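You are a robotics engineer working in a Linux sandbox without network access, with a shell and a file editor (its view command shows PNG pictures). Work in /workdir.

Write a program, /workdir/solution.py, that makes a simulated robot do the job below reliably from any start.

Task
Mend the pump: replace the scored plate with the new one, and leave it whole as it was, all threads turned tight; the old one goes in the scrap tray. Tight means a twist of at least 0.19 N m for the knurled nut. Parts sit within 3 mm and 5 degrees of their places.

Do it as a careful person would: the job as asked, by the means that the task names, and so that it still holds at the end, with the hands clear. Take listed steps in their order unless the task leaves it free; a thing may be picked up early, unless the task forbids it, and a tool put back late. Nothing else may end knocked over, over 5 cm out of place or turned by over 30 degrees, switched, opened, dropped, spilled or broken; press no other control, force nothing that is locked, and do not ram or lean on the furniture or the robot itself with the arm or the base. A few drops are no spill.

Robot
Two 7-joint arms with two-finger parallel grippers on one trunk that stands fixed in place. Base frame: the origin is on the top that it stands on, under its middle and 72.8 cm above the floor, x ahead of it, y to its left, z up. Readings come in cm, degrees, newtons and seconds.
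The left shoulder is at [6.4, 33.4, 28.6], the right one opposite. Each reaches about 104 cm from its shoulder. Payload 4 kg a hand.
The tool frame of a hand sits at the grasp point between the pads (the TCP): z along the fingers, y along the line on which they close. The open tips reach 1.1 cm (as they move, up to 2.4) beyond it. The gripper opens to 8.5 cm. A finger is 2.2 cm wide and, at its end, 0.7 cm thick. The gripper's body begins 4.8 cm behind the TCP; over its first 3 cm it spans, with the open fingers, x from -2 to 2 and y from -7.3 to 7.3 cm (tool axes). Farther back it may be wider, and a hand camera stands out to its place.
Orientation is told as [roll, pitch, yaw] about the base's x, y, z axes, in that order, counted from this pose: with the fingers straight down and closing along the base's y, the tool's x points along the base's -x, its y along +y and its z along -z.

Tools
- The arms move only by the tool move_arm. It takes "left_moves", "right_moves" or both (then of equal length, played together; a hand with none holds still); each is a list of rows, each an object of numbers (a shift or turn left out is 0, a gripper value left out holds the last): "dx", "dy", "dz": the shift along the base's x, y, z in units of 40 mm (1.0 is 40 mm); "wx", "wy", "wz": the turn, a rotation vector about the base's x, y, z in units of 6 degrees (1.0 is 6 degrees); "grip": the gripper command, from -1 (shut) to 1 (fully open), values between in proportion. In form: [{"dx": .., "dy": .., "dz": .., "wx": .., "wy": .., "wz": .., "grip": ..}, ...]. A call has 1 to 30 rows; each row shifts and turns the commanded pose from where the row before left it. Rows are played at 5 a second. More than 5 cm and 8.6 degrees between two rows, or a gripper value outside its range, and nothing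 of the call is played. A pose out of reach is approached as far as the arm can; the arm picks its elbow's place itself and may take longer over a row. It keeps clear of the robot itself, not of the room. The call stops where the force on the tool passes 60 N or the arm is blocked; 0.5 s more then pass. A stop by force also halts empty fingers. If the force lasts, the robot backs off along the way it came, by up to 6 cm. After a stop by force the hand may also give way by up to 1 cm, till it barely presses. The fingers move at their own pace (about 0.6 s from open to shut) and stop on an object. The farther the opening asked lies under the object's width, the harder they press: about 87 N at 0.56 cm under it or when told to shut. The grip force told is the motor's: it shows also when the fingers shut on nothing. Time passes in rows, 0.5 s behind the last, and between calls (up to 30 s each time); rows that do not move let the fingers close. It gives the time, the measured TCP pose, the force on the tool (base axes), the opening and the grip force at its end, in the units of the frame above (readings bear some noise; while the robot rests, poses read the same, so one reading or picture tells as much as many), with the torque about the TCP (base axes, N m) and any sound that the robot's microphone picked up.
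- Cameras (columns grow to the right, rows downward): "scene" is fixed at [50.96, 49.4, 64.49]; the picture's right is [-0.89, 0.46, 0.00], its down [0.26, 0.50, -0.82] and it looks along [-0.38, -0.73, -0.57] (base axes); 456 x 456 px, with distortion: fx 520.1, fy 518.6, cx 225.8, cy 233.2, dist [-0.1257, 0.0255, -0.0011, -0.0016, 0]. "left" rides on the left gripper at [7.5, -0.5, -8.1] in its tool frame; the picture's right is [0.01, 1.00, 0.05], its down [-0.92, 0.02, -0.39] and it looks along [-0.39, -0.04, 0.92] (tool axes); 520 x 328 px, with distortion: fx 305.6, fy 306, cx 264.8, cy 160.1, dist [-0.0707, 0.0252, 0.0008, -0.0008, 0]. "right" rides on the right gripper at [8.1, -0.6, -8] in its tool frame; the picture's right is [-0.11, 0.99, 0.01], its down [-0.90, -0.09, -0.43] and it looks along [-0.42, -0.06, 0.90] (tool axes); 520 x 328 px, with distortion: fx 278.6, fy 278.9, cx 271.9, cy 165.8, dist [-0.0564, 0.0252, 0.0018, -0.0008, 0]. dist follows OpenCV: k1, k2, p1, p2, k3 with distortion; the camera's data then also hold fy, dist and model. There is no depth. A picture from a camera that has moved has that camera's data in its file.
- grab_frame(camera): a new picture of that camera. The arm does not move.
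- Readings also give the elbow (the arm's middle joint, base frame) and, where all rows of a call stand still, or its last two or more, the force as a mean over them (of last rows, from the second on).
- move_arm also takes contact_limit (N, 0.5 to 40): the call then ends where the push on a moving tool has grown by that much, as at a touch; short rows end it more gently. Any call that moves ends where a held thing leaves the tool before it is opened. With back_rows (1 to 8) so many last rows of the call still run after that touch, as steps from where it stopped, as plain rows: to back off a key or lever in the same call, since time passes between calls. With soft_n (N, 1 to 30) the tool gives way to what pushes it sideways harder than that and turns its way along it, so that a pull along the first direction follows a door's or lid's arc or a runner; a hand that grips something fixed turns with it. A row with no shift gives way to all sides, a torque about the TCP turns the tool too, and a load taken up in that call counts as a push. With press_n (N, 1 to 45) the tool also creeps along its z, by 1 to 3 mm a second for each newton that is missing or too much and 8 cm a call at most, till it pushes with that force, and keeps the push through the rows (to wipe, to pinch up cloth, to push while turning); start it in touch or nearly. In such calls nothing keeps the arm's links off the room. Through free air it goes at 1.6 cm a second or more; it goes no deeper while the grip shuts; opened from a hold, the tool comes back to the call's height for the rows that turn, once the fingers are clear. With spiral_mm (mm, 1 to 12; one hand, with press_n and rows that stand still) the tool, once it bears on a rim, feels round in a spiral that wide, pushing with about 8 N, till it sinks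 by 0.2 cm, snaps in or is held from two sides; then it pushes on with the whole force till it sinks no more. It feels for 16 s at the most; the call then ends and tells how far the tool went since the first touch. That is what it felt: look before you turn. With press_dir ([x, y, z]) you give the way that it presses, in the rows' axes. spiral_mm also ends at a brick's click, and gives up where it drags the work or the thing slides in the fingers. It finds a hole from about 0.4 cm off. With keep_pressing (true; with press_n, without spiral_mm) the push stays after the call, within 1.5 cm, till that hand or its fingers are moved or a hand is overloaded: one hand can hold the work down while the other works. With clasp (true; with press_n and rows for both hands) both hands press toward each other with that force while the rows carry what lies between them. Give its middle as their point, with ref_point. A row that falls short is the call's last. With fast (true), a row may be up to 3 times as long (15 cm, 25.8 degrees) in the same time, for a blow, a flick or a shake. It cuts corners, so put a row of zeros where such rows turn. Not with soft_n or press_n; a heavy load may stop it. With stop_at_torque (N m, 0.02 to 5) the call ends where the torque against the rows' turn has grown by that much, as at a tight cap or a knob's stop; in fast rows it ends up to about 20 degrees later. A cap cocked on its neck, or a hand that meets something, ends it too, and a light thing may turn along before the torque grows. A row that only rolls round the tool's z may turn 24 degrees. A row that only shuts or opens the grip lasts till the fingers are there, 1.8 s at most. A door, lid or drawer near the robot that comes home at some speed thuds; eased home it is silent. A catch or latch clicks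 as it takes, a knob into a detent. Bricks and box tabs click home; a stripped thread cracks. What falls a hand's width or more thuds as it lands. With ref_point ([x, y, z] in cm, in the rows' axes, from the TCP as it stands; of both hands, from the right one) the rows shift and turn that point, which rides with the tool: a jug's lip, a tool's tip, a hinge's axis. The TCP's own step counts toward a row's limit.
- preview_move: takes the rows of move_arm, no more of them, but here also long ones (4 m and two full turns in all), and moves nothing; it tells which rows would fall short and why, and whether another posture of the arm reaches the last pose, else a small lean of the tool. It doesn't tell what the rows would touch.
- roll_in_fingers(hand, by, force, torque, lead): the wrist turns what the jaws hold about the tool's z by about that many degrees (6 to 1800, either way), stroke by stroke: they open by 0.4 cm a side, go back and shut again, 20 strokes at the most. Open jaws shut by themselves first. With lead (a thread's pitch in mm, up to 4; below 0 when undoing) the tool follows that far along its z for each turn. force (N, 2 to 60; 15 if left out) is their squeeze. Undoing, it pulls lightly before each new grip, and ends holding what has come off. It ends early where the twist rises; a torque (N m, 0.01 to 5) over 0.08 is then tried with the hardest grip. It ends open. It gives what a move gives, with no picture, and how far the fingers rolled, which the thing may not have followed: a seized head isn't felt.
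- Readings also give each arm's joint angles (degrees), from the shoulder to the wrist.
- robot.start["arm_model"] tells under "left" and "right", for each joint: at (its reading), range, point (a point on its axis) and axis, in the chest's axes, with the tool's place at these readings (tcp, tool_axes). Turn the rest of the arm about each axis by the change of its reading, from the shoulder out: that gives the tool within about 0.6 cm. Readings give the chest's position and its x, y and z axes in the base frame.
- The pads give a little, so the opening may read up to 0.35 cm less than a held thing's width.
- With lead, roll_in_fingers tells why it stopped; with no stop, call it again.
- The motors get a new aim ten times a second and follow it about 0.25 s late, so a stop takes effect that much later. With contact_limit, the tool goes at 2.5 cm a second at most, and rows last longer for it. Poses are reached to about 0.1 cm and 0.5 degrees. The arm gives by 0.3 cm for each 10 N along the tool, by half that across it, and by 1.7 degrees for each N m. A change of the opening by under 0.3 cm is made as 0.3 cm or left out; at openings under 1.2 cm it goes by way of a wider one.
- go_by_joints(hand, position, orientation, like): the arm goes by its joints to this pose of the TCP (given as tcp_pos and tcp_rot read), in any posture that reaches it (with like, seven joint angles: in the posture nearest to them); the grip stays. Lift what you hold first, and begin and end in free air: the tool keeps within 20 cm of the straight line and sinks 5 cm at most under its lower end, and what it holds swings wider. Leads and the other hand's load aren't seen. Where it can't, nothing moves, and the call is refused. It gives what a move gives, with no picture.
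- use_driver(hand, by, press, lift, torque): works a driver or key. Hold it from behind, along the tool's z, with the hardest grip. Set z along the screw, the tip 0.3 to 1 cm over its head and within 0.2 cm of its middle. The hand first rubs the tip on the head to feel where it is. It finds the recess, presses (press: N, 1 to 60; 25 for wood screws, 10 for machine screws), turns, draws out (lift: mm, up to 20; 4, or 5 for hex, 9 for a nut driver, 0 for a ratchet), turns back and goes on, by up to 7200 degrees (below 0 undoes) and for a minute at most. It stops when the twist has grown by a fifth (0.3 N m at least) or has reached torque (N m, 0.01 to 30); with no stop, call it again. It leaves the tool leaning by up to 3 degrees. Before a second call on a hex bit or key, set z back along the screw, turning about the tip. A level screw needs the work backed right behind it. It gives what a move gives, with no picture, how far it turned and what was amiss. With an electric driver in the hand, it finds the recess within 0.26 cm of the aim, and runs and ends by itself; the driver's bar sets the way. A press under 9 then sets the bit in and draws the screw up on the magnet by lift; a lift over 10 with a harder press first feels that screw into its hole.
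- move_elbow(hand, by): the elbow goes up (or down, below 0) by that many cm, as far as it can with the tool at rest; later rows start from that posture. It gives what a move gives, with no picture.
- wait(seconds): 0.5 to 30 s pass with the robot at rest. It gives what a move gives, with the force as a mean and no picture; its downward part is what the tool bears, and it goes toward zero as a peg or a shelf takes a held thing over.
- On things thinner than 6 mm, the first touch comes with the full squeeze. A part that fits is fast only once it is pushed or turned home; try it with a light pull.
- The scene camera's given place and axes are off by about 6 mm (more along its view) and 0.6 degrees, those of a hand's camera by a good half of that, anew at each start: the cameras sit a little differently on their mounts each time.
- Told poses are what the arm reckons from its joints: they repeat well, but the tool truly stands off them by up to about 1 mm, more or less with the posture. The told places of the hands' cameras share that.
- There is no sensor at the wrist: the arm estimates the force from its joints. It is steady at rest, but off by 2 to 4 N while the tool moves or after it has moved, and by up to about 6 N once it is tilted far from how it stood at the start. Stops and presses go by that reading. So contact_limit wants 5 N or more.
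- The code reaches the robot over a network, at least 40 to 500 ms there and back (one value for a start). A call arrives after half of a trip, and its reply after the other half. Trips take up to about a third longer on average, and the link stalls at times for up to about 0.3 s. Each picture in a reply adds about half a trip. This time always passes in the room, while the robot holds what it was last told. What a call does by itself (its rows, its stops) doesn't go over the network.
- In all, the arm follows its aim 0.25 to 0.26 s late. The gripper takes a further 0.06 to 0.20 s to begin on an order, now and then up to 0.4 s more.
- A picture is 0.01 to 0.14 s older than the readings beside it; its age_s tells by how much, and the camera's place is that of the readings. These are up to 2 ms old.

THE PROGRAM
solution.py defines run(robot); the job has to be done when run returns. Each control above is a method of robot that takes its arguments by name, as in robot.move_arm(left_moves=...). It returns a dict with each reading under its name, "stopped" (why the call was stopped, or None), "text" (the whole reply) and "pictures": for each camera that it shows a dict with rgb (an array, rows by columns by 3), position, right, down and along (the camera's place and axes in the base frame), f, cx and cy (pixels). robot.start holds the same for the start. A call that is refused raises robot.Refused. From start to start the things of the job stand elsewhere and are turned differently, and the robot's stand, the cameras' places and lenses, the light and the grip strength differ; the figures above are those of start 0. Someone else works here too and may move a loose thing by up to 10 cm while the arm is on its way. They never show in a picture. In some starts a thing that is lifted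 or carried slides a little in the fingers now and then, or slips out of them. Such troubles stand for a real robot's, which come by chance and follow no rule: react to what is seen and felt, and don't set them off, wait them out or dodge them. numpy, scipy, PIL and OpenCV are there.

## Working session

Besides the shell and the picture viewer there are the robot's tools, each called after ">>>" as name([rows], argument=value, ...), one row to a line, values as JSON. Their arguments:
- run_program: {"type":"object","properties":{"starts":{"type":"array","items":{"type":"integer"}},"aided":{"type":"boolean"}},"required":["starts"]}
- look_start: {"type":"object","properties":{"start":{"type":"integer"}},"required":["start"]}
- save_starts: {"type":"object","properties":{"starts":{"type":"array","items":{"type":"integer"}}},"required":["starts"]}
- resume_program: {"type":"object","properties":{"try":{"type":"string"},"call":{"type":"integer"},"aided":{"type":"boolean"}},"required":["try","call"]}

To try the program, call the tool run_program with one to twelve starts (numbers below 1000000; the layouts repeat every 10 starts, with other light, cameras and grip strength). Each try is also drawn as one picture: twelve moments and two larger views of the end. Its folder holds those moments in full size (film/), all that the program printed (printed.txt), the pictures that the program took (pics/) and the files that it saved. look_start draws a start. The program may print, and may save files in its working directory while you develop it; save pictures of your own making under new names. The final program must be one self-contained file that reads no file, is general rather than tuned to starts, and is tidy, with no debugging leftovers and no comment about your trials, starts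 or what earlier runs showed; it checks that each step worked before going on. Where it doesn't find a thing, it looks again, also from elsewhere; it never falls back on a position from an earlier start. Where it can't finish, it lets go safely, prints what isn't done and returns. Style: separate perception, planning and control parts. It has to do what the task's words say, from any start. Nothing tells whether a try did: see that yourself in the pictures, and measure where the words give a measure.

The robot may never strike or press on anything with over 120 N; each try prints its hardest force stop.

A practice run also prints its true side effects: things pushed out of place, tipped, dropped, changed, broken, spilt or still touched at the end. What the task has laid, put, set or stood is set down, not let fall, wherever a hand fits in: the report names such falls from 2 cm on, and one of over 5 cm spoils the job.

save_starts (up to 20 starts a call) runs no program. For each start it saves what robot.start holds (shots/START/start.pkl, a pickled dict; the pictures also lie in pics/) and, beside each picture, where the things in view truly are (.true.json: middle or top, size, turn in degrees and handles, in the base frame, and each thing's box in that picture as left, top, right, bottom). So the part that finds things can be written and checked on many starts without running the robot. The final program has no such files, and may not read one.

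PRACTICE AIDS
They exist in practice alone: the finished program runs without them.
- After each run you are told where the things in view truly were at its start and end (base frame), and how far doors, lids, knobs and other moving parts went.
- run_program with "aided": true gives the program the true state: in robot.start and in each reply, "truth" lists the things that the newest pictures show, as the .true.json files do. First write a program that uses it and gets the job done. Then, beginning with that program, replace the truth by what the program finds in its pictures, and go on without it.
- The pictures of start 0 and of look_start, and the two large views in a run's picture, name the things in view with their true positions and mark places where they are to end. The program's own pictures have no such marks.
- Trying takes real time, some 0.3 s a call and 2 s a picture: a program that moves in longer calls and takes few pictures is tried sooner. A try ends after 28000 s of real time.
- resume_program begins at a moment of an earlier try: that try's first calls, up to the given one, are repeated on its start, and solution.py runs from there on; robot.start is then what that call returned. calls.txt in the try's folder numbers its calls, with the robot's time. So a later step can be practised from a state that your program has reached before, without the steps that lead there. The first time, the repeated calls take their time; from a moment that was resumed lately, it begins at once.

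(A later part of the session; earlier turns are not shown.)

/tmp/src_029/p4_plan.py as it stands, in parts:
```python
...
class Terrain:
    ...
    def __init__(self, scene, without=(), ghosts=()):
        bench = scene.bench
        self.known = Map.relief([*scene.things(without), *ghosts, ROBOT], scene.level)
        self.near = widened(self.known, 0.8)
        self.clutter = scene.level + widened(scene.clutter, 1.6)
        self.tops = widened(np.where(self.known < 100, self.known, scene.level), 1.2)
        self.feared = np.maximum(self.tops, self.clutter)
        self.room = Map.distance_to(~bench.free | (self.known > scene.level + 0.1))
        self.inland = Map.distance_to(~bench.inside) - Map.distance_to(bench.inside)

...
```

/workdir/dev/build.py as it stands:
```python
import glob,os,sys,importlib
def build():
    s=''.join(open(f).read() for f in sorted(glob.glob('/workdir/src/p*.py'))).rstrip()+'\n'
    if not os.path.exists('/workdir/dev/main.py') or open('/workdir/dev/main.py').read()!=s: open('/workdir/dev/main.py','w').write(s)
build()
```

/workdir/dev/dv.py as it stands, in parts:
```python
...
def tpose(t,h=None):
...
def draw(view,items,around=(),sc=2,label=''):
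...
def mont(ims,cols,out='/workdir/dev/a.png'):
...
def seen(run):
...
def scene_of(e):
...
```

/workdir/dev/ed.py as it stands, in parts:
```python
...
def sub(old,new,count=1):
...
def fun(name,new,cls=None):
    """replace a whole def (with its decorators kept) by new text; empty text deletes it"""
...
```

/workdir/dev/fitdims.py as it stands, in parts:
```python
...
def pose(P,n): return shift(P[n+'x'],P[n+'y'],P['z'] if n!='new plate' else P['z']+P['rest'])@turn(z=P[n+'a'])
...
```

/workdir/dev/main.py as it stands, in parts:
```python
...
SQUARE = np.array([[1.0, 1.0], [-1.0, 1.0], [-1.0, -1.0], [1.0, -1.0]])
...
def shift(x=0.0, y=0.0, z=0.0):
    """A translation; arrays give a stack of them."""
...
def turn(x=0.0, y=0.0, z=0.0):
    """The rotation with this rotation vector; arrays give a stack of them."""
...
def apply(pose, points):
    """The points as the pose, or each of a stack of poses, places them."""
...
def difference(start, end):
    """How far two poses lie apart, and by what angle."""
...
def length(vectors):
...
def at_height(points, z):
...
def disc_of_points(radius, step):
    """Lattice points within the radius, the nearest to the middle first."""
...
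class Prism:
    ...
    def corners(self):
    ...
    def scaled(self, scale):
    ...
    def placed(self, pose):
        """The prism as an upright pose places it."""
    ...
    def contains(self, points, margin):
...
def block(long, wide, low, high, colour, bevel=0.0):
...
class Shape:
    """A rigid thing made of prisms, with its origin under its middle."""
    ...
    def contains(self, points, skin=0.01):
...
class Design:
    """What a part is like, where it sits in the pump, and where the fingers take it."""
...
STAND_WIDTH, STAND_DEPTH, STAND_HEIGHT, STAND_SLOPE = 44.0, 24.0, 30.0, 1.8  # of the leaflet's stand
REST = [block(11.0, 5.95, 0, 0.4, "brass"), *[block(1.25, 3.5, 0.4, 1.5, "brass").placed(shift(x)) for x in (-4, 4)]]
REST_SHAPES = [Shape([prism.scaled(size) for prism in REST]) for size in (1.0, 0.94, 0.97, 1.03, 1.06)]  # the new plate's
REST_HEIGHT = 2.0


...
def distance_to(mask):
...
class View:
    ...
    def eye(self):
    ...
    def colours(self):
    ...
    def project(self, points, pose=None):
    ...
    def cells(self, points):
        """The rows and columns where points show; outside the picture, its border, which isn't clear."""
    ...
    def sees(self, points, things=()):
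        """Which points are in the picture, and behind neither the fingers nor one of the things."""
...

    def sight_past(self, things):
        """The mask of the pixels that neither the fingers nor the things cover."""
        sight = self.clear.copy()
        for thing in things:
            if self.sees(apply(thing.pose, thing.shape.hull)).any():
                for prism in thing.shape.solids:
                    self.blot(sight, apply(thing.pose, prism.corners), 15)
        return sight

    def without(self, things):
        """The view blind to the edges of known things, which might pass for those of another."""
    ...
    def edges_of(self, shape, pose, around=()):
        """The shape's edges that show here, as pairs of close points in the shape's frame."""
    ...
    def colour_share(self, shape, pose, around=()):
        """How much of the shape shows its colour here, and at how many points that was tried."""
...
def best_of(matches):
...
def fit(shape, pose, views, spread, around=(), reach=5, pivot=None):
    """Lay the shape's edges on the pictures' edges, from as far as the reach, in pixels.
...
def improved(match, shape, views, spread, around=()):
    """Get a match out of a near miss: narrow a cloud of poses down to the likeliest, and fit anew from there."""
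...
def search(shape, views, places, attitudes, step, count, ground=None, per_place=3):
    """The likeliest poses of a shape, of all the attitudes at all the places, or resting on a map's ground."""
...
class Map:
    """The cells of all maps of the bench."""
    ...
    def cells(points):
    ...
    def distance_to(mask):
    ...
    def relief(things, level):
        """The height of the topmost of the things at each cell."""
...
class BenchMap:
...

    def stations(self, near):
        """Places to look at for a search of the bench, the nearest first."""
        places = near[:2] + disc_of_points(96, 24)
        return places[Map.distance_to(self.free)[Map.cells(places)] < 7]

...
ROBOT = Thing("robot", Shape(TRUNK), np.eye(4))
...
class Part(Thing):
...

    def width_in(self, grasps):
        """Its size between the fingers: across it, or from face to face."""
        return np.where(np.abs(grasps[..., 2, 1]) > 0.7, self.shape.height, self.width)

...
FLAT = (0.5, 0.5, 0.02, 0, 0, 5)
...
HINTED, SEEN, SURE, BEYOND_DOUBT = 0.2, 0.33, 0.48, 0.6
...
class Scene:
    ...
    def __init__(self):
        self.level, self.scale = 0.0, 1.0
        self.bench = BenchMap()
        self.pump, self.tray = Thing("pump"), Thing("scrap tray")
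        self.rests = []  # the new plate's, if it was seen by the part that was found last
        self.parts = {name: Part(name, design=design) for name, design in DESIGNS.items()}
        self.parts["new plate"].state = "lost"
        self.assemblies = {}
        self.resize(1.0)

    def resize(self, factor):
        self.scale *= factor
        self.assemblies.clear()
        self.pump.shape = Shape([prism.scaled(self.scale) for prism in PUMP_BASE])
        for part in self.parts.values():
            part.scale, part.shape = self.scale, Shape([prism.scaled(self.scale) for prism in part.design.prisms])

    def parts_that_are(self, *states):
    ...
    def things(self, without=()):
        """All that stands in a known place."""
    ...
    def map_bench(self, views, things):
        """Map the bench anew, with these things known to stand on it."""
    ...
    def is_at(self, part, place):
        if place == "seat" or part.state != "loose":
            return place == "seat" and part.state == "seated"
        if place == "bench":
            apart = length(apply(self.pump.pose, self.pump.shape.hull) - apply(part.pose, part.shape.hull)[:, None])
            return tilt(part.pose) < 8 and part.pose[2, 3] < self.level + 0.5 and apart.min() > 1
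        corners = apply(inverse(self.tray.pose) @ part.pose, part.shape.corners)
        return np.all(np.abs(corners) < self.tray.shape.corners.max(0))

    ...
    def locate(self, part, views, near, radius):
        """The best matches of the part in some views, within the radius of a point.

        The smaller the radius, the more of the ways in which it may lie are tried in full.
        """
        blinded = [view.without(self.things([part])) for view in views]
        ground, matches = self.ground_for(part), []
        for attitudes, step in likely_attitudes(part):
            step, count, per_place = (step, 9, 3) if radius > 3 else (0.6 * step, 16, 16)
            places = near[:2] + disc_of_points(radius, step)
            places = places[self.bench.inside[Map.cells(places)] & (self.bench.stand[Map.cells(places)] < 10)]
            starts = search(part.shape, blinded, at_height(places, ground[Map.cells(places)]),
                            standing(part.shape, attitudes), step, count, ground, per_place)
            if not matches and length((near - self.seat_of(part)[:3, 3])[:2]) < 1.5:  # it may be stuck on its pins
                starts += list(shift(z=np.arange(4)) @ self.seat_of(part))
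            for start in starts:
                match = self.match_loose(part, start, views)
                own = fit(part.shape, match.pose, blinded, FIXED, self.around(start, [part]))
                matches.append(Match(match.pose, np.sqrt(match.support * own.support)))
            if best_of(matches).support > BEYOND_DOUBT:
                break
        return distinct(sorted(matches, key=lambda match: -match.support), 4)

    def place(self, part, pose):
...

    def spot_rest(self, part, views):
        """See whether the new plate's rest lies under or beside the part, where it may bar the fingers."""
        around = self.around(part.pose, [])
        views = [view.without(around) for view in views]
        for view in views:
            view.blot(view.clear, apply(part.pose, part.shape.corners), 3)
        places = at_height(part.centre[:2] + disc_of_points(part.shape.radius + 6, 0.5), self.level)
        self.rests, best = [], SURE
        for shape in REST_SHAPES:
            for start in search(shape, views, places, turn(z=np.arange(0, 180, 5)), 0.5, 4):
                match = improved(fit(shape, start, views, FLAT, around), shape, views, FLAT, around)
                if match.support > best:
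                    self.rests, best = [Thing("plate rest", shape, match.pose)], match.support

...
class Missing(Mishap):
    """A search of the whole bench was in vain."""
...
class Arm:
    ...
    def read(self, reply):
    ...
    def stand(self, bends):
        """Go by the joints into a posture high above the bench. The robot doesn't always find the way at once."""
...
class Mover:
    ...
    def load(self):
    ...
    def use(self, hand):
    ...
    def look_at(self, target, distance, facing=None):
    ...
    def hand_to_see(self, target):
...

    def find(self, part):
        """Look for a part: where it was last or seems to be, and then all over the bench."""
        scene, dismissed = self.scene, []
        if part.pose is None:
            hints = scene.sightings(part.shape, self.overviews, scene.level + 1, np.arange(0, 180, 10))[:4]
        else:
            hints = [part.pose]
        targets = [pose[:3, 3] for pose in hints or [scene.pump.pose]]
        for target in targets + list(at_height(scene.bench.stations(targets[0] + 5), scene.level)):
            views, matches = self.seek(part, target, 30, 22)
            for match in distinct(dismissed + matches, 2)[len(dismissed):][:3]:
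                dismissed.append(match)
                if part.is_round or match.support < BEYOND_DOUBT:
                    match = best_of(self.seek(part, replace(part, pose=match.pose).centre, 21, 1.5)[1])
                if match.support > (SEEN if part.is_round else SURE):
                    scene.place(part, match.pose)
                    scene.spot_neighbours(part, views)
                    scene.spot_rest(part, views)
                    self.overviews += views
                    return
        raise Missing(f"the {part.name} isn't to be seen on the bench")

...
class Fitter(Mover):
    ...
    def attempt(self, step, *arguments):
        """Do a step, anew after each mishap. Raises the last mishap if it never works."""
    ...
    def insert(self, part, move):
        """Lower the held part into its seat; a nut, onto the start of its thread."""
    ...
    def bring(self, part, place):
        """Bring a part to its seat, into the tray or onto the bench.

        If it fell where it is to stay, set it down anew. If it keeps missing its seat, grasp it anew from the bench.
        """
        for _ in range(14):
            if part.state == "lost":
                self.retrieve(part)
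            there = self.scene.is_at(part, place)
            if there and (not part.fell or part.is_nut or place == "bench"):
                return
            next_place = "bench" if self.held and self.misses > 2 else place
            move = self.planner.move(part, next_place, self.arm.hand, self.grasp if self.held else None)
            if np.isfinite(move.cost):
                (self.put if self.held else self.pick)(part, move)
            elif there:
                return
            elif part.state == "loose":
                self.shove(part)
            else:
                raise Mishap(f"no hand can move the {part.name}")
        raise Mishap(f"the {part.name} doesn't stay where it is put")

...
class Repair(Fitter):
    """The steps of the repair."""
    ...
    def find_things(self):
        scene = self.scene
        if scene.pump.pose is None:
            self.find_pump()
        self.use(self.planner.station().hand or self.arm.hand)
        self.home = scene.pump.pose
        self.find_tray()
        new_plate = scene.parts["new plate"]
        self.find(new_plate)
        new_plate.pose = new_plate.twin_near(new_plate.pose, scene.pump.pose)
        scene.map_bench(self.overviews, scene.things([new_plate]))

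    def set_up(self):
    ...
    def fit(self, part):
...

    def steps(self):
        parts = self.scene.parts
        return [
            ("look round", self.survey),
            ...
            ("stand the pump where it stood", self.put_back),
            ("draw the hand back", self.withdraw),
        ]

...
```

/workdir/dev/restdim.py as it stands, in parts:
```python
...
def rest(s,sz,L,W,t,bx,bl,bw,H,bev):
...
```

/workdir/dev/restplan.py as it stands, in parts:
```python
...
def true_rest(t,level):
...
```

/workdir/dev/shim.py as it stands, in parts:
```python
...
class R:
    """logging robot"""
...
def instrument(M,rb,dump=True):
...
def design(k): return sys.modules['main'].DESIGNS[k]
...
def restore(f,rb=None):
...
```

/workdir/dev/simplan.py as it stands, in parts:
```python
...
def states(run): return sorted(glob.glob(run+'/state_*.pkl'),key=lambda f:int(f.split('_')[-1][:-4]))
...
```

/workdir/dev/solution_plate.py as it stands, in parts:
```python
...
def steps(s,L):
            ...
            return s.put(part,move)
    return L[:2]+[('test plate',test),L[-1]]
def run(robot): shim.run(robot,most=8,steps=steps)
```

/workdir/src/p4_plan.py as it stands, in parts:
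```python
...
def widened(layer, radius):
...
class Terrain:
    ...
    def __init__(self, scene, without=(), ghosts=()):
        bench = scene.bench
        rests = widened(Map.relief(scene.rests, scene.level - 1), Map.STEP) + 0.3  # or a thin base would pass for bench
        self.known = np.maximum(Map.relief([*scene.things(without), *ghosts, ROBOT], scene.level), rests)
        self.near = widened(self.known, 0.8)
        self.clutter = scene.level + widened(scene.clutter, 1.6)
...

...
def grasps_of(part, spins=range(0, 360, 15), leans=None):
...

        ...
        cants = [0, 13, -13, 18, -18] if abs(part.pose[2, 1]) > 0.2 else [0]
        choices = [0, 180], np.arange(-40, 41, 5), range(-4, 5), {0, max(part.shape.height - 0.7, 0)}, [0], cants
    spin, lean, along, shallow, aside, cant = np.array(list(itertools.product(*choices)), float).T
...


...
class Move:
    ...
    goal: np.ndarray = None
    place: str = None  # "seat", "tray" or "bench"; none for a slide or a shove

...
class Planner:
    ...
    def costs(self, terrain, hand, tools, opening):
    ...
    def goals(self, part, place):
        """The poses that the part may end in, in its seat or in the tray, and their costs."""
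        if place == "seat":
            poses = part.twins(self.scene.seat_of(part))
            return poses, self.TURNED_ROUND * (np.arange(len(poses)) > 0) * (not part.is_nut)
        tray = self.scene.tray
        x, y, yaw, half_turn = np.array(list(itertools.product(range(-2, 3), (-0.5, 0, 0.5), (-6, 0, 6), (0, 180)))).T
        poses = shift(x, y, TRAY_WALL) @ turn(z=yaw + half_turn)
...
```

View /workdir/dev/a.png

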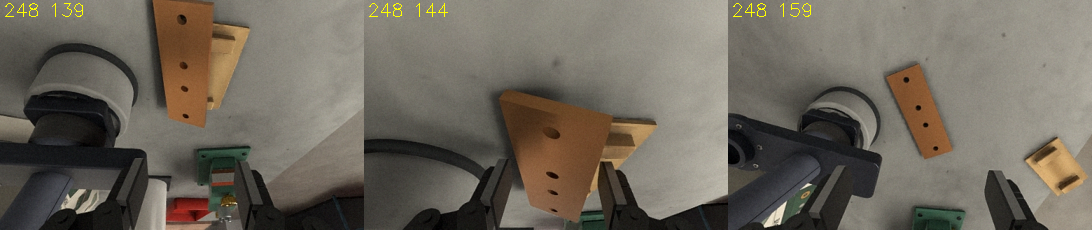

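```bash
cd /workdir && python - <<'E'
import sys; sys.path.insert(0,'dev')
from ed import *
sub('''REST = [block(11.0, 5.95, 0, 0.4, "brass"), *[block(1.25, 3.5, 0.4, 1.5, "brass").placed(shift(x)) for x in (-4, 4)]]
REST_SHAPES = [Shape([prism.scaled(size) for prism in REST]) for size in (1.0, 0.94, 0.97, 1.03, 1.06)]  # the new plate's
REST_HEIGHT = 2.0
''','''REST_HEIGHT, REST_SIZES = 2.0, (0.94, 0.97, 1.0, 1.03, 1.06)  # of the loose rest that the new plate comes on
REST = Design([block(11.0, 5.95, 0, 0.4, "brass"), *[block(1.25, 3.5, 0.4, 1.5, "brass").placed(shift(x)) for x in (-4, 4)]],
              seat=np.eye(4), entry=0, period=180, width=5.95)
''')
sub('''        self.rests = []  # the new plate's, if it was seen by the part that was found last
''','''        self.rest, self.rest_home = Part("plate rest", design=REST, state="lost"), None
''')
sub('''    def sight_past(self, things):''','''    def sight_past(self, things, border=15):''')
sub('''apply(thing.pose, prism.corners), 15)''','''apply(thing.pose, prism.corners), border)''')
sub('''            part.scale, part.shape = self.scale, Shape([prism.scaled(self.scale) for prism in part.design.prisms])
''','''            part.resize(self.scale)
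''')
sub('''    def width_in(self, grasps):''','''    def resize(self, scale):
        self.scale, self.shape = scale, Shape([prism.scaled(scale) for prism in self.design.prisms])

    def width_in(self, grasps):''')
fun('spot_rest','''
    def spot_rest(self, views, near, radius):
        """Tell whether the new plate's rest stands within the radius of a point, and note its pose and size."""
        around = self.things()
        views = [view.without(around) for view in views]
        for view in views:
            view.clear = view.sight_past(self.parts_that_are("loose"), 3)
        places, matches = at_height(self.bench.places_near(near, radius, 0.5), self.level), {}
        for size in REST_SIZES:
            shape = Shape([prism.scaled(size) for prism in REST.prisms])
            matches[size] = best_of(improved(fit(shape, start, views, FLAT, around), shape, views, FLAT, around)
                                    for start in search(shape, views, places, turn(z=np.arange(0, 180, 5)), 0.5, 4))
        size = max(matches, key=lambda size: matches[size].support)
        self.rest.state = "lost"
        if matches[size].support > SURE:
            self.rest.resize(size)
            self.place(self.rest, matches[size].pose)
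        return self.rest.state != "lost"
''','Scene')
sub('''            places = near[:2] + disc_of_points(radius, step)
            places = places[self.bench.inside[Map.cells(places)] & (self.bench.stand[Map.cells(places)] < 10)]
''','''            places = self.bench.places_near(near, radius, step)
''')
sub('''    def stations(self, near):''','''    def places_near(self, point, radius, step):
        """Places round a point where something may lie."""
        places = point[:2] + disc_of_points(radius, step)
        return places[self.inside[Map.cells(places)] & (self.stand[Map.cells(places)] < 10)]

    def stations(self, near):''')
sub('''                    scene.spot_rest(part, views)
''','''                    scene.spot_rest(views, part.centre, part.shape.radius + 6)  # it may bar the fingers
''')
sub('''        rests = widened(Map.relief(scene.rests, scene.level - 1), Map.STEP) + 0.3  # or a thin base would pass for bench
        self.known = np.maximum(Map.relief([*scene.things(without), *ghosts, ROBOT], scene.level), rests)
''','''        self.known = Map.relief([*scene.things(without), *ghosts, ROBOT], scene.level)
        if scene.rest.state == "loose" and scene.rest not in without:  # with a margin, or its thin base would pass for bench
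            self.known = np.maximum(self.known, widened(Map.relief([scene.rest], scene.level - 1), Map.STEP) + 0.3)
''')
sub("{0, max(part.shape.height - 0.7, 0)}","{0, max(part.shape.solids[0].high - 0.7, 0)}")
sub('''        if place == "bench":
            apart =''','''        if place == "home":
            return np.all(np.array(difference(part.pose, self.rest_home)) < (3.5, 20))
        if place == "bench":
            apart =''')
sub('''        """The poses that the part may end in, in its seat or in the tray, and their costs."""
''','''        """The poses that the part may end in, in its seat, at home or in the tray, and their costs."""
''')
sub('''        tray = self.scene.tray
        x, y, yaw, half_turn =''','''        if place == "home":
            x, y, yaw = np.array(list(itertools.product((-1.5, 0, 1.5), (-1.5, 0, 1.5), (-10, 0, 10)))).T
            return self.scene.rest_home @ shift(x, y) @ turn(z=yaw), 20 * np.hypot(x, y) + 3 * np.abs(yaw)
        tray = self.scene.tray
        x, y, yaw, half_turn =''')
sub('''    place: str = None  # "seat", "tray" or "bench"; none for a slide or a shove''','''    place: str = None  # "seat", "tray", "bench", or the plate rest's "home"; none for a slide or a shove''')
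sub('''    def find(self, part):''','''    def find_rest(self):
        """Look for the new plate's rest where it was last, and then all over the bench."""
        scene = self.scene
        for target in [scene.rest.centre, *at_height(scene.bench.stations(scene.rest.centre + 5), scene.level)]:
            self.use(self.hand_to_see(target))
            with contextlib.suppress(OutOfReach):
                if scene.spot_rest([self.look_at(target, 30)], target, 22):
                    return
        raise Missing("the plate rest isn't to be seen on the bench")

    def find(self, part):''')
sub('''        scene.map_bench(self.overviews, scene.things([new_plate]))
''','''        scene.rest_home = scene.rest.pose
        scene.map_bench(self.overviews, scene.things([new_plate]))
''')
sub('''    def steps(self):''','''    def put_rest_back(self):
        """The rest is light, and the new plate may have dragged or knocked it."""
        if self.scene.rest_home is not None:
            if not self.held:
                self.find_rest()
            self.bring(self.scene.rest, "home")

    def steps(self):''')
sub('''            ("draw the hand back", self.withdraw),''','''            ("see that the plate rest stands where it stood", self.put_rest_back),
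            ("draw the hand back", self.withdraw),''')
sub('''Bring a part to its seat, into the tray or onto the bench.''','''Bring a part to its seat, into the tray, onto the bench or home.''')
E
grep -n "on_bench\|level" src/p4_plan.py | head -20; sed -n 20,75p dev/shim.py | cut -c1-200 | grep -n "NAMES\|\.name\]" 
```

```text
69:        self.known = Map.relief([*scene.things(without), *ghosts, ROBOT], scene.level)
71:            self.known = np.maximum(self.known, widened(Map.relief([scene.rest], scene.level - 1), Map.STEP) + 0.3)
73:        self.clutter = scene.level + widened(scene.clutter, 1.6)
74:        self.tops = widened(np.where(self.known < 100, self.known, scene.level), 1.2)
76:        self.room = Map.distance_to(~bench.free | (self.known > scene.level + 0.1))
163:    low, high = design.grip_level * part.scale, design.grip_top * part.scale
165:    level = low + depth + shallow - part.width / 2 * np.abs(direction(cant)[:, 1])
167:        level = np.where(cosine > -0.3, np.minimum(level, high - 0.45), np.maximum(high - depth - 0.1, low + 0.3))
168:    grasps = (shift(along, 0, level) @ turn(z=spin) @ turn(x=cant) @ turn(y=lean) @ FINGERS_DOWN
230:        tools = shift(*places.T, self.scene.level + fingertip(3.0)) @ facings @ FINGERS_DOWN
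285:        poses = shift(*places.T, self.scene.level)[:, None] @ attitudes
367:        height = nut.design.grip_level * nut.scale + fingertip(nut.width)
27:        ts=[t for t in rb.truth if t['name']==NAMES.get(th.name,th.name) and 'centre' in t]
```

```bash
cd /workdir && python - <<'E'
import sys; sys.path.insert(0,'dev')
from ed import *
sub('''        self.rest.state = "lost"
        if matches[size].support > SURE:
            self.rest.resize(size)
            self.place(self.rest, matches[size].pose)
        return self.rest.state != "lost"
''','''        if matches[size].support > SURE:
            self.rest.resize(size)
            self.place(self.rest, matches[size].pose)
        elif self.rest.state == "loose" and length(self.rest.centre - near) < radius:
            self.rest.state = "lost"
        return matches[size].support > SURE
''')
s=open('dev/shim.py').read()
print(s.split('\n')[67][:300]); print(s.split('\n')[68][:400])
E
sed -i "s/return L\[:2\]+\[('test plate',test),L\[-1\]\]/return L[:2]+[('test plate',test),L[-2],L[-1]]/" dev/solution_plate.py
cat > dev/rest2.py <<'E'
from restplan import *
# false positives of a wide search, and true finds
for run,ns in (('029_start278',[569,572,598,601]),('029_start283',[596]),('029_start276',[86]),('029_start271',[94]),('029_start272',[89])):
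    run='runs/'+run; rep=shim.restore(states(run)[-2]); 
    for n in ns:
        sc=scene_of([x for x in seen(run) if int(x[0].split('_')[0])>=n][0]); sc.bench=rep.scene.bench; v=view(run,n)
        c=v.eye-v.pose[:3,2]*(v.eye[2]-sc.level)/v.pose[2,2]; t0=time.time(); ok=sc.spot_rest([v],c,22); t=T(v.f,'plate rest')
        print(run[-3:],n,ok,sc.rest.centre if ok else '',sc.rest.scale,t[0]['centre'] if t else None,t[0]['size'][0]/11 if t else '','%.0fs'%(time.time()-t0))
E
python dev/rest2.py
```

```text
    for n in ('spot_pump','shows_pump','pump_stands_flat'):
        wrap(M.Scene,n,before=lambda *a,**k:sup.clear(),after=lambda r,t,sc,v,n=n:(print('   ',rb.f,n,r,S(),P(M,sc.pump.pose),err(sc.pump),f"{t:.1f}s"),keep(sc,v,sc.pump)))
278 569 False  1.0 None  5s
278 572 True [16.72  3.88  0.21] 1.06 [16.6, 4.0, 0.1] 1.0545454545454545 9s
278 598 True [ 20.38 -15.74   0.23] 0.97 [22.7, 5.2, 0.1] 1.0545454545454545 6s
278 601 True [22.71  5.31  0.21] 1.03 [22.7, 5.2, 0.1] 1.0545454545454545 7s
283 596 True [ 0.31 18.12  0.39] 1.0 [0.4, 18.2, 0.5] 1.0 8s
276 86 False  1.0 [19.4, -47.7, 0.8] 0.9363636363636364 7s
271 94 False  1.0 [6.7, 17.0, -0.1] 1.0 5s
272 89 True [ 36.75 -42.75   0.36] 1.06 [36.7, -42.9, 0.2] 1.0727272727272728 6s
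```

```bash
cd /workdir && python - <<'E'
import sys; sys.path.insert(0,'dev')
from ed import *
fun('spot_rest','''
    def spot_rest(self, views, near, radius):
        """Tell whether the new plate's rest stands within the radius of a point, and note its pose and size."""
        rest, around = self.rest, self.things()
        views = [view.without(around) for view in views]
        for view in views:
            view.clear = view.sight_past(around, 3)
        places, best = self.bench.places_near(near, radius, 0.5), SURE
        others = Map.relief([ROBOT, *self.things(self.parts_that_are("loose"))], -np.inf) > -np.inf
        places = at_height(places[Map.distance_to(others)[Map.cells(places)] > 2], self.level)
        for size in REST_SIZES:
            shape = Shape([prism.scaled(size) for prism in REST.prisms])
            for start in search(shape, views, places, turn(z=np.arange(0, 180, 5)), 0.5, 4):
                match = improved(fit(shape, start, views, FLAT, around), shape, views, FLAT, around)
                if match.support > best:
                    best = match.support
                    rest.resize(size)
                    self.place(rest, match.pose)
        if best == SURE and rest.state == "loose" and length(rest.centre - near) < radius:
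            rest.state = "lost"
        return best > SURE
''','Scene')
E
cat > dev/rest2.py <<'E'
from restplan import *
import main
sups=[]; old=main.improved
def imp(*a,**k):
    m=old(*a,**k); sups.append(m.support); return m
main.improved=imp
rng=np.random.default_rng(int(sys.argv[1])); out=[]
for run in sorted(sum([glob.glob(f'runs/{a}*') for a in sys.argv[2:]],[])):
    rep=shim.restore(states(run)[-2]); S={int(x[0].split('_')[0]):x for x in seen(run) if any(nm=='new plate' and st!='lost' for nm,_,st in x[4]) and not any(st=='held' for _,_,st in x[4])}
    high=[n for n in S if json.load(open(glob.glob(f'{run}/pics/{n:03d}_*t.json')[0]))['position'][2]>22]; o=run[-3:]
    for n in rng.permutation(high)[:3]:
        sc=scene_of(S[n]); sc.tray=rep.scene.tray; sc.bench=rep.scene.bench; v=view(run,int(n))
        c=v.eye-v.pose[:3,2]*(v.eye[2]-sc.level)/v.pose[2,2]; sups.clear(); ok=sc.spot_rest([v],c,22); t=T(v.f,'plate rest')
        e=length(sc.rest.centre-t[0]['centre']) if ok and t else 99
        vis=v.sees(apply(tpose(t[0]),true_rest(t[0],0).shape.hull)).mean() if t and length(c-t[0]['centre'])<22 else 0
        o+=f" | {n} {'ok' if e<1.5 else 'FALSE' if ok else 'none'} {max(sups,default=0):.2f} vis {vis:.1f}"
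    print(o,flush=True)
E
(python dev/rest2.py 0 026 > /tmp/a.txt &  sleep 3; python dev/rest2.py 0 029 > /tmp/b.txt; wait); cat /tmp/a.txt /tmp/b.txt
```

```text
240 | 803 none 0.11 vis 0.0 | 1082 none 0.47 vis 0.0 | 807 none 0.10 vis 0.0
241 | 508 none 0.40 vis 0.0 | 884 ok 0.74 vis 0.0
242 | 593 none 0.45 vis 0.0
243 | 1071 none 0.41 vis 0.0 | 572 ok 0.69 vis 0.0 | 894 none 0.26 vis 0.0
244 | 734 none 0.25 vis 0.0 | 610 none 0.11 vis 0.0 | 552 FALSE 0.54 vis 0.0
245 | 713 none 0.10 vis 0.0 | 769 none 0.09 vis 0.0 | 797 none 0.06 vis 0.0
246 | 699 none 0.12 vis 0.0 | 1189 none 0.19 vis 0.0 | 1193 none 0.13 vis 0.0
247 | 1097 none 0.38 vis 0.0 | 835 none 0.13 vis 0.0 | 710 FALSE 0.61 vis 0.0
270 | 774 none 0.23 vis 0.0 | 1011 FALSE 0.67 vis 0.0 | 778 none 0.11 vis 0.0
271 | 527 none 0.46 vis 0.0
272 | 735 none 0.16 vis 0.0 | 545 none 0.20 vis 0.0 | 659 none 0.14 vis 0.0
274 | 535 none 0.28 vis 0.0 | 710 none 0.11 vis 0.0 | 972 none 0.08 vis 0.0
275 | 827 none 0.07 vis 0.0 | 805 none 0.28 vis 0.0 | 623 none 0.45 vis 0.0
276 | 285 none 0.25 vis 0.0 | 1132 none 0.14 vis 0.0 | 1513 ok 0.65 vis 0.0
277 | 1255 ok 0.52 vis 0.0 | 1038 none 0.10 vis 0.0 | 1033 none 0.31 vis 0.0
278 | 637 none 0.13 vis 0.0 | 572 ok 0.52 vis 0.0 | 1025 ok 0.52 vis 0.0
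279 | 426 ok 0.51 vis 0.0 | 593 none 0.40 vis 0.0 | 780 none 0.20 vis 0.0
283 | 160 none 0.46 vis 0.0 | 461 none 0.31 vis 0.0 | 596 ok 0.71 vis 0.0Traceback (most recent call last):
  File "/workdir/dev/rest2.py", line 15, in <module>
    vis=v.sees(apply(tpose(t[0]),true_rest(t[0],0).shape.hull)).mean() if t and length(c-t[0]['centre'])<22 else 0
                                 ~~~~~~~~~^^^^^^^^
  File "/workdir/dev/restplan.py", line 5, in true_rest
    return Thing('plate rest',Shape([p.scaled(t['size'][0]/11) for p in REST]),shift(*t['centre'][:2],level)@turn(z=t['yaw']))
                                                                        ^^^^
TypeError: 'Design' object is not iterable
Traceback (most recent call last):
  File "/workdir/dev/rest2.py", line 15, in <module>
    vis=v.sees(apply(tpose(t[0]),true_rest(t[0],0).shape.hull)).mean() if t and length(c-t[0]['centre'])<22 else 0
                                 ~~~~~~~~~^^^^^^^^
  File "/workdir/dev/restplan.py", line 5, in true_rest
    return Thing('plate rest',Shape([p.scaled(t['size'][0]/11) for p in REST]),shift(*t['centre'][:2],level)@turn(z=t['yaw']))
                                                                        ^^^^
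TypeError: 'Design' object is not iterable
```

```bash
cd /workdir && sed -i 's/for p in REST\]/for p in REST.prisms]/' dev/restplan.py && cat > dev/rest3.py <<'E'
from restplan import *
ims=[]
for run,n in (('026_start244',552),('026_start247',710),('029_start270',1011),('026_start240',1082),('029_start271',527),('029_start283',160),('029_start278',1025),('029_start279',426)):
    run='runs/'+run; rep=shim.restore(states(run)[-2]); S={int(x[0].split('_')[0]):x for x in seen(run)}
    sc=scene_of(S[n]); sc.tray=rep.scene.tray; sc.bench=rep.scene.bench; v=view(run,n); M.SURE=0.4
    c=v.eye-v.pose[:3,2]*(v.eye[2]-sc.level)/v.pose[2,2]; ok=sc.spot_rest([v],c,22); r=sc.rest
    if ok:
        print(run[-3:],n,len(v.edges_of(r.shape,r.pose,sc.things())),v.colour_share(r.shape,r.pose,sc.things()))
        im=draw(v,[],sc=1,label=run[-3:]); cv2.polylines(im,[v.project(apply(r.pose,r.shape.corners[:4])).astype(np.int32)],True,(255,0,255),2); ims.append(cv2.resize(im,None,fx=.6,fy=.6))
mont(ims,4)
E
python dev/rest3.py
```

```text
244 552 155 (np.float64(0.0), 3)
247 710 163 (np.float64(0.0), 0)
270 1011 40 (np.float64(1.0), 1)
240 1082 155 (np.float64(0.0), 0)
271 527 186 (np.float64(0.0), 5)
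283 160 149 (np.float64(3.6), 9)
278 1025 113 (np.float64(3.0), 3)
279 426 190 (np.float64(11.0), 11)
```

View /workdir/dev/a.png

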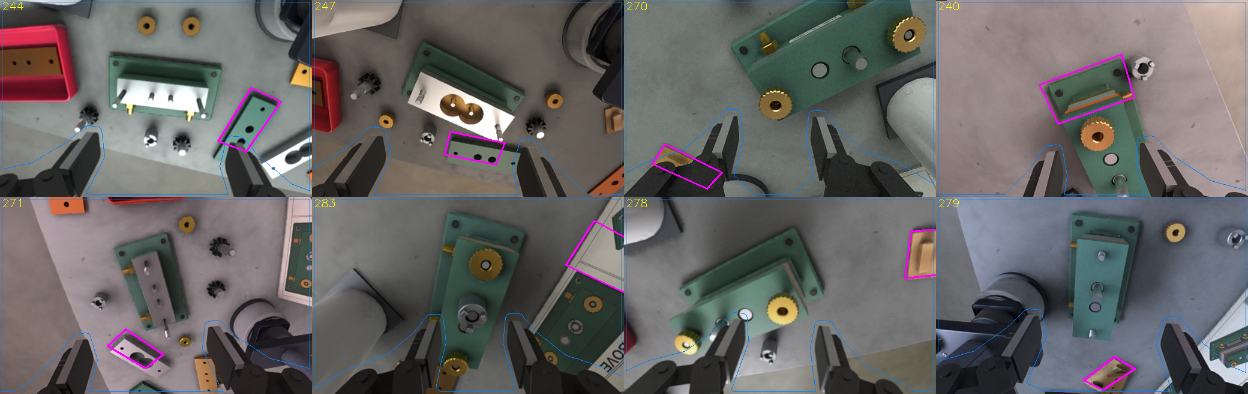

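```bash
cd /workdir && python - <<'E'
import sys; sys.path.insert(0,'dev')
from ed import *
fun('spot_rest','''
    def spot_rest(self, views, near, radius):
        """Tell whether the new plate's rest stands within the radius of a point, and note its pose and size.

        Parts may cover it, but a fair share of it has to show in its colour.
        """
        rest, around, best = self.rest, self.things(), SURE
        views = [view.without(around) for view in views]
        for view in views:
            view.clear = view.sight_past(around, 3)
        places = at_height(self.bench.places_near(near, radius, 0.5), self.level)
        for size in REST_SIZES:
            shape = Shape([prism.scaled(size) for prism in REST.prisms])
            face = at_height(disc_of_points(shape.radius, 0.5), shape.solids[0].high - 0.1)
            face = face[shape.contains(face)]
            for start in search(shape, views, places, turn(z=np.arange(0, 180, 5)), 0.5, 4):
                match = improved(fit(shape, start, views, FLAT, around), shape, views, FLAT, around)
                points = apply(match.pose, face)
                shown = np.concatenate([view.colours[shape.colour][view.cells(points[view.sees(points)])] for view in views])
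                support = match.support * min(1, 1.3 * shown.sum() / (len(shown) + 25))
                if support > best:
                    best = support
                    rest.resize(size)
                    self.place(rest, match.pose)
        if best == SURE and rest.state == "loose" and length(rest.centre - near) < radius:
            rest.state = "lost"
        return best > SURE
''','Scene')
fun('find_rest','''
    def find_rest(self):
        """Look for the new plate's rest where it was last, and then all over the bench."""
        scene = self.scene

        def shows_near(target, radius):
            self.use(self.hand_to_see(target))
            return scene.spot_rest([self.look_at(target, 30)], target, radius)

        for place in [scene.rest.centre, *at_height(scene.bench.stations(scene.rest.centre + 5), scene.level)]:
            with contextlib.suppress(OutOfReach):
                if shows_near(place, 22) and shows_near(scene.rest.centre, 6):
                    return
        raise Missing("the plate rest isn't to be seen on the bench")
''','Mover')
E
cat > dev/rest.py <<'E'
from restplan import *
o=''
for run in sorted(sum([glob.glob(f'runs/{a}*') for a in sys.argv[1:]],[])):
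    L=open(run+'/log.txt').read()
    for n in [int(x) for x in re.findall(r'(\d+)_\w+.png locate new plate 1 ',L)][:1]:
        v=view(run,n); tr=T(v.f,'plate rest')
        sc=scene_of([x for x in seen(run) if int(x[0].split('_')[0])>=n and any(nm=='new plate' and st=='loose' for nm,_,st in x[4])][0]); p=sc.parts['new plate']
        ok=sc.spot_rest([v],p.centre,p.shape.radius+6); t=tr[0]; e=-1
        if ok: e=length((apply(tpose(t),at_height(SQUARE*np.array(t['size'][:2])/2,0.))[:,None]-apply(sc.rest.pose,sc.rest.shape.corners[:4]))[...,:2]).min(1).max()
        o+=f' {run[-3:]}:{e:.1f}'
print(o)
E
(python dev/rest.py 025 026 029 030 > /tmp/a.txt &  sleep 3; python dev/rest2.py 0 029 026_start24[047] > /tmp/b.txt; wait); cat /tmp/a.txt; grep -o "\(ok\|none\|FALSE\) [0-9.]* vis [0-9.]*" /tmp/b.txt | awk '{print $1,$4}' | sort | uniq -c | tr '\n' ';'
```

```text
 230:0.1 231:0.4 232:0.3 233:0.2 234:0.3 235:1.5 236:0.3 237:0.2 239:0.2 240:0.2 241:0.3 242:0.2 243:0.2 244:0.1 245:0.2 246:0.3 247:0.2 248:0.1 249:0.2 253:0.2 270:0.2 271:0.4 272:0.2 274:0.1 275:0.4 276:0.3 277:0.3 278:0.3 279:0.2 283:0.1 286:0.2 243:0.1 248:0.1 272:0.3 278:0.2 281:0.4 283:0.2 285:0.3 286:0.1 288:0.2 298:0.1
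     35 none 0.0;      3 ok 0.0;      1 ok 0.8;      1 ok 0.9;
```

```bash
cd /workdir && python dev/build.py; cp dev/solution_plate.py solution.py; rm -rf /tmp/src_031; cp -r src /tmp/src_031
```

```text
(no output)
```

>>> run_program(starts=[248,288,208,238,268,308,318], aided=true)

```text
start 248: the program ran to its end; ended at 0 s after 0 calls; force stops 0; side effects: none; picture: runs/031_start248/film.png
truly, at the start (base frame, cm): new plate middle [10.6, 3.9, 1.1], turned 99.0 degrees; gear case middle [21.5, -22.6, 4.4], turned 100.0 degrees; idler gear middle [21.3, -21.1, 5.3], turned 118.0 degrees; seal plate middle [21.5, -22.6, 5.5], turned 100.0 degrees; pump cover middle [21.5, -22.6, 6.4], turned 100.0 degrees; shaft coupling middle [21.8, -24.0, 8.6], turned 100.0 degrees; knurled nut middle [22.6, -28.4, 7.9], turned 70.0 degrees; knurled nut middle [20.5, -16.8, 8.0], turned 102.0 degrees; scored plate middle [21.5, -22.6, 3.3], turned 100.0 degrees; scrap tray top [18.8, -56.5, -0.2], turned 83.0 degrees; scrap tray middle [18.8, -56.5, 1.3], turned 83.0 degrees; pump base middle [21.5, -22.6, 3.9], turned 100.0 degrees
truly, at the end (base frame, cm): new plate middle [10.6, 3.9, 1.1], turned 99.0 degrees; gear case middle [21.5, -22.6, 4.4], turned 100.0 degrees; idler gear middle [21.3, -21.1, 5.3], turned 118.0 degrees; seal plate middle [21.5, -22.6, 5.5], turned 100.0 degrees; pump cover middle [21.5, -22.6, 6.4], turned 100.0 degrees; shaft coupling middle [21.8, -24.0, 8.6], turned 100.0 degrees; knurled nut middle [22.6, -28.4, 7.9], turned 70.0 degrees; knurled nut middle [20.5, -16.8, 8.0], turned 102.0 degrees; scored plate middle [21.5, -22.6, 3.3], turned 100.0 degrees; scrap tray top [18.8, -56.5, -0.2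], turned 83.0 degrees; scrap tray middle [18.8, -56.5, 1.3], turned 83.0 degrees; pump base middle [21.5, -22.6, 3.9], turned 100.0 degrees

start 288: the program ran to its end; ended at 0 s after 0 calls; force stops 0; side effects: none; picture: runs/031_start288/film.png
truly, at the start (base frame, cm): new plate middle [10.6, 3.9, 0.0], turned 99.0 degrees; gear case middle [21.5, -22.6, 4.4], turned 100.0 degrees; seal plate middle [21.5, -22.6, 5.5], turned 100.0 degrees; pump cover middle [21.5, -22.6, 6.4], turned 100.0 degrees; shaft coupling middle [21.8, -24.1, 8.6], turned 100.0 degrees; knurled nut middle [22.6, -28.4, 7.9], turned 70.0 degrees; knurled nut middle [20.5, -16.8, 8.0], turned 102.0 degrees; scored plate middle [21.5, -22.6, 3.3], turned 100.0 degrees; scrap tray top [18.8, -56.5, -0.2], turned 83.0 degrees; scrap tray middle [18.8, -56.5, 1.3], turned 83.0 degrees
truly, at the end (base frame, cm): new plate middle [10.6, 3.9, 0.0], turned 99.0 degrees; gear case middle [21.5, -22.6, 4.4], turned 100.0 degrees; seal plate middle [21.5, -22.6, 5.5], turned 100.0 degrees; pump cover middle [21.5, -22.6, 6.4], turned 100.0 degrees; shaft coupling middle [21.8, -24.1, 8.6], turned 100.0 degrees; knurled nut middle [22.6, -28.4, 7.9], turned 70.0 degrees; knurled nut middle [20.5, -16.8, 8.0], turned 102.0 degrees; scored plate middle [21.5, -22.6, 3.3], turned 100.0 degrees; scrap tray top [18.8, -56.5, -0.2], turned 83.0 degrees; scrap tray middle [18.8, -56.5, 1.3], turned 83.0 degrees

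start 208: the program ran to its end; ended at 0 s after 0 calls; force stops 0; side effects: none; picture: runs/031_start208/film.png
truly, at the start (base frame, cm): new plate middle [10.5, 3.9, 0.0], turned 99.0 degrees; gear case middle [21.5, -22.6, 4.4], turned 100.0 degrees; idler gear middle [21.3, -21.1, 5.3], turned 118.0 degrees; pump cover middle [21.5, -22.6, 6.4], turned 100.0 degrees; shaft coupling middle [21.8, -24.0, 8.6], turned 100.0 degrees; knurled nut middle [22.6, -28.4, 7.9], turned 70.0 degrees; knurled nut middle [20.5, -16.8, 8.0], turned 102.0 degrees; scrap tray middle [18.8, -56.5, 1.3], turned 83.0 degrees
truly, at the end (base frame, cm): new plate middle [10.5, 3.9, 0.0], turned 99.0 degrees; gear case middle [21.5, -22.6, 4.4], turned 100.0 degrees; idler gear middle [21.3, -21.1, 5.3], turned 118.0 degrees; pump cover middle [21.5, -22.6, 6.4], turned 100.0 degrees; shaft coupling middle [21.8, -24.0, 8.6], turned 100.0 degrees; knurled nut middle [22.6, -28.4, 7.9], turned 70.0 degrees; knurled nut middle [20.5, -16.8, 8.0], turned 102.0 degrees; scrap tray middle [18.8, -56.5, 1.3], turned 83.0 degrees

start 238: the program ran to its end; ended at 0 s after 0 calls; force stops 0; side effects: none; picture: runs/031_start238/film.png
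truly, at the start (base frame, cm): new plate middle [10.2, 3.8, -0.3], turned 95.0 degrees; gear case middle [21.5, -22.6, 4.4], turned 100.0 degrees; idler gear middle [21.3, -21.1, 5.3], turned 118.0 degrees; pump cover middle [21.5, -22.6, 6.4], turned 100.0 degrees; shaft coupling middle [21.8, -24.0, 8.6], turned 100.0 degrees; knurled nut middle [22.6, -28.4, 7.9], turned 70.0 degrees; knurled nut middle [20.5, -16.8, 8.0], turned 102.0 degrees; pump base middle [21.5, -22.6, 3.9], turned 100.0 degrees; scrap tray middle [18.8, -56.5, 1.3], turned 83.0 degrees
truly, at the end (base frame, cm): new plate middle [10.2, 3.8, -0.3], turned 95.0 degrees; gear case middle [21.5, -22.6, 4.4], turned 100.0 degrees; idler gear middle [21.3, -21.1, 5.3], turned 118.0 degrees; pump cover middle [21.5, -22.6, 6.4], turned 100.0 degrees; shaft coupling middle [21.8, -24.0, 8.6], turned 100.0 degrees; knurled nut middle [22.6, -28.4, 7.9], turned 70.0 degrees; knurled nut middle [20.5, -16.8, 8.0], turned 102.0 degrees; pump base middle [21.5, -22.6, 3.9], turned 100.0 degrees; scrap tray middle [18.8, -56.5, 1.3], turned 83.0 degrees

start 268: the program ran to its end; ended at 0 s after 0 calls; force stops 0; side effects: none; picture: runs/031_start268/film.png
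truly, at the start (base frame, cm): new plate middle [10.6, 3.9, 0.0], turned 99.0 degrees; gear case middle [21.5, -22.6, 4.4], turned 100.0 degrees; seal plate middle [21.5, -22.6, 5.5], turned 100.0 degrees; pump cover middle [21.5, -22.6, 6.4], turned 100.0 degrees; shaft coupling middle [21.8, -24.0, 8.6], turned 100.0 degrees; knurled nut middle [22.6, -28.4, 7.9], turned 70.0 degrees; knurled nut middle [20.5, -16.8, 8.0], turned 102.0 degrees; scored plate middle [21.5, -22.6, 3.3], turned 100.0 degrees; scrap tray middle [18.8, -56.5, 1.3], turned 83.0 degrees
truly, at the end (base frame, cm): new plate middle [10.6, 3.9, 0.0], turned 99.0 degrees; gear case middle [21.5, -22.6, 4.4], turned 100.0 degrees; seal plate middle [21.5, -22.6, 5.5], turned 100.0 degrees; pump cover middle [21.5, -22.6, 6.4], turned 100.0 degrees; shaft coupling middle [21.8, -24.0, 8.6], turned 100.0 degrees; knurled nut middle [22.6, -28.4, 7.9], turned 70.0 degrees; knurled nut middle [20.5, -16.8, 8.0], turned 102.0 degrees; scored plate middle [21.5, -22.6, 3.3], turned 100.0 degrees; scrap tray middle [18.8, -56.5, 1.3], turned 83.0 degrees

start 308: the program ran to its end; ended at 0 s after 0 calls; force stops 0; side effects: none; picture: runs/031_start308/film.png
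truly, at the start (base frame, cm): new plate middle [10.7, 3.9, 0.0], turned 99.0 degrees; gear case middle [21.5, -22.6, 4.4], turned 100.0 degrees; seal plate middle [21.5, -22.6, 5.5], turned 100.0 degrees; pump cover middle [21.5, -22.6, 6.4], turned 100.0 degrees; shaft coupling middle [21.8, -24.0, 8.6], turned 100.0 degrees; knurled nut middle [22.6, -28.4, 7.9], turned 70.0 degrees; knurled nut middle [20.5, -16.8, 8.0], turned 102.0 degrees; scored plate middle [21.5, -22.6, 3.3], turned 100.0 degrees; scrap tray top [18.8, -56.5, -0.2], turned 83.0 degrees; scrap tray middle [18.8, -56.5, 1.3], turned 83.0 degrees
truly, at the end (base frame, cm): new plate middle [10.7, 3.9, 0.0], turned 99.0 degrees; gear case middle [21.5, -22.6, 4.4], turned 100.0 degrees; seal plate middle [21.5, -22.6, 5.5], turned 100.0 degrees; pump cover middle [21.5, -22.6, 6.4], turned 100.0 degrees; shaft coupling middle [21.8, -24.0, 8.6], turned 100.0 degrees; knurled nut middle [22.6, -28.4, 7.9], turned 70.0 degrees; knurled nut middle [20.5, -16.8, 8.0], turned 102.0 degrees; scored plate middle [21.5, -22.6, 3.3], turned 100.0 degrees; scrap tray top [18.8, -56.5, -0.2], turned 83.0 degrees; scrap tray middle [18.8, -56.5, 1.3], turned 83.0 degrees

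start 318: the program ran to its end; ended at 0 s after 0 calls; force stops 0; side effects: none; picture: runs/031_start318/film.png
truly, at the start (base frame, cm): new plate middle [10.7, 3.8, 0.0], turned 99.0 degrees; gear case middle [21.5, -22.6, 4.4], turned 100.0 degrees; idler gear middle [21.3, -21.1, 5.3], turned 118.0 degrees; pump cover middle [21.5, -22.6, 6.4], turned 100.0 degrees; shaft coupling middle [21.8, -24.0, 8.6], turned 100.0 degrees; knurled nut middle [22.6, -28.4, 7.9], turned 70.0 degrees; knurled nut middle [20.5, -16.8, 8.0], turned 102.0 degrees; scrap tray top [18.8, -56.5, -0.2], turned 83.0 degrees; scrap tray middle [18.8, -56.5, 1.3], turned 83.0 degrees; pump base middle [21.5, -22.6, 3.9], turned 100.0 degrees
truly, at the end (base frame, cm): new plate middle [10.7, 3.8, 0.0], turned 99.0 degrees; gear case middle [21.5, -22.6, 4.4], turned 100.0 degrees; idler gear middle [21.3, -21.1, 5.3], turned 118.0 degrees; pump cover middle [21.5, -22.6, 6.4], turned 100.0 degrees; shaft coupling middle [21.8, -24.0, 8.6], turned 100.0 degrees; knurled nut middle [22.6, -28.4, 7.9], turned 70.0 degrees; knurled nut middle [20.5, -16.8, 8.0], turned 102.0 degrees; scrap tray top [18.8, -56.5, -0.2], turned 83.0 degrees; scrap tray middle [18.8, -56.5, 1.3], turned 83.0 degrees; pump base middle [21.5, -22.6, 3.9], turned 100.0 degrees
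```

```bash
cd /workdir && tail -5 runs/031_start248/log.txt; grep -n "def steps\|put_rest_back" src/*.py; cat dev/solution_plate.py | tail -3
```

```text
  recover
Stopped, as list index out of range. Not done: look round; find the pump, the scrap tray and the new plate; test plate; see that the plate rest stands where it stood; draw the hand back.
END t=0 real=0
src/p6_job.py:74:    def put_rest_back(self):
src/p6_job.py:81:    def steps(self):
src/p6_job.py:91:            ("see that the plate rest stands where it stood", self.put_rest_back),
            return s.put(part,move)
    return L[:2]+[('test plate',test),L[-2],L[-1]]
def run(robot): shim.run(robot,most=8,steps=steps)
```

```bash
cd /workdir && head -5 runs/031_start248/log.txt | cut -c1-200; grep -n "STEP" -B3 -A3 dev/shim.py | cut -c1-260
```

```text
  recover
Stopped, as list index out of range. Not done: look round; find the pump, the scrap tray and the new plate; test plate; see that the plate rest stands where it stood; draw the hand back.
END t=0 real=0
88-    def step(s,f,*a):
89-        rb.spent=False
90-        if dump: save(s,rb,f'state_{rb.n}.pkl')
91:        print(f"STEP #{rb.n} t={rb.t:.0f} real={time.time()-rb.t0:.0f},{__import__('resource').getrusage(0).ru_maxrss>>10}MB",nm(f),*[nm(x) for x in a])
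92-        if rb.until and rb.until in ' '.join([nm(f),*[nm(x) for x in a]]): raise Stop()
93-    wrap(M.Fitter,'attempt',before=step)
94-    def mis(s,msg):
```

```bash
cd /workdir && sed -n '/^def save/,/^def run/p' dev/shim.py | cut -c1-200; grep -n "^def nm\|nm=" dev/shim.py | cut -c1-250; cd /tmp && mkdir -p tt && cd tt && python - <<'E'
import sys,pickle,traceback; sys.path.insert(0,'/workdir/dev'); import shim
from types import SimpleNamespace as NS
class Refused(Exception): pass
st=pickle.load(open('/workdir/shots/8/start.pkl','rb'))
M=shim.load(); rb=shim.R(NS(start=st,Refused=Refused)); rb.until=None; rb.mishaps=0; rb.most=5; rb.drops=0; shim.instrument(M,rb)
rep=M.Repair(rb)
try: rep.attempt(lambda:None)
except Exception: traceback.print_exc()
E
```

```text
def save(rep,rb,f):
    ov=rep.overviews
    if rep.station is not None: rep.overviews=[]
    with gzip.open(f,'wb',1) as o: Pk(o).dump(rep)
    rep.overviews=ov
def restore(f,rb=None):
    class U(pickle.Unpickler):
        def persistent_load(s,i): return rb
    return U(gzip.open(f,'rb')).load()
def run(robot,until=None,most=12,resume=None,first=None,drops=0,steps=None):Traceback (most recent call last):
  File "<stdin>", line 7, in <module>
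  File "/workdir/dev/shim.py", line 54, in g
    if before: before(*a,**k)
               ~~~~~~^^^^^^^^
  File "/workdir/dev/shim.py", line 90, in step
    if dump: save(s,rb,f'state_{rb.n}.pkl')
             ~~~~^^^^^^^^^^^^^^^^^^^^^^^^^^
  File "/workdir/dev/shim.py", line 108, in save
    with gzip.open(f,'wb',1) as o: Pk(o).dump(rep)
                                   ~~~~~~~~~~^^^^^
  File "/workdir/dev/shim.py", line 100, in <lambda>
    M.Design.__reduce__=lambda d:(design,([k for k,v in M.DESIGNS.items() if v is d][0],))
                                          ~~~~~~~~~~~~~~~~~~~~~~~~~~~~~~~~~~~~~~~~~~^^^
IndexError: list index out of range
```

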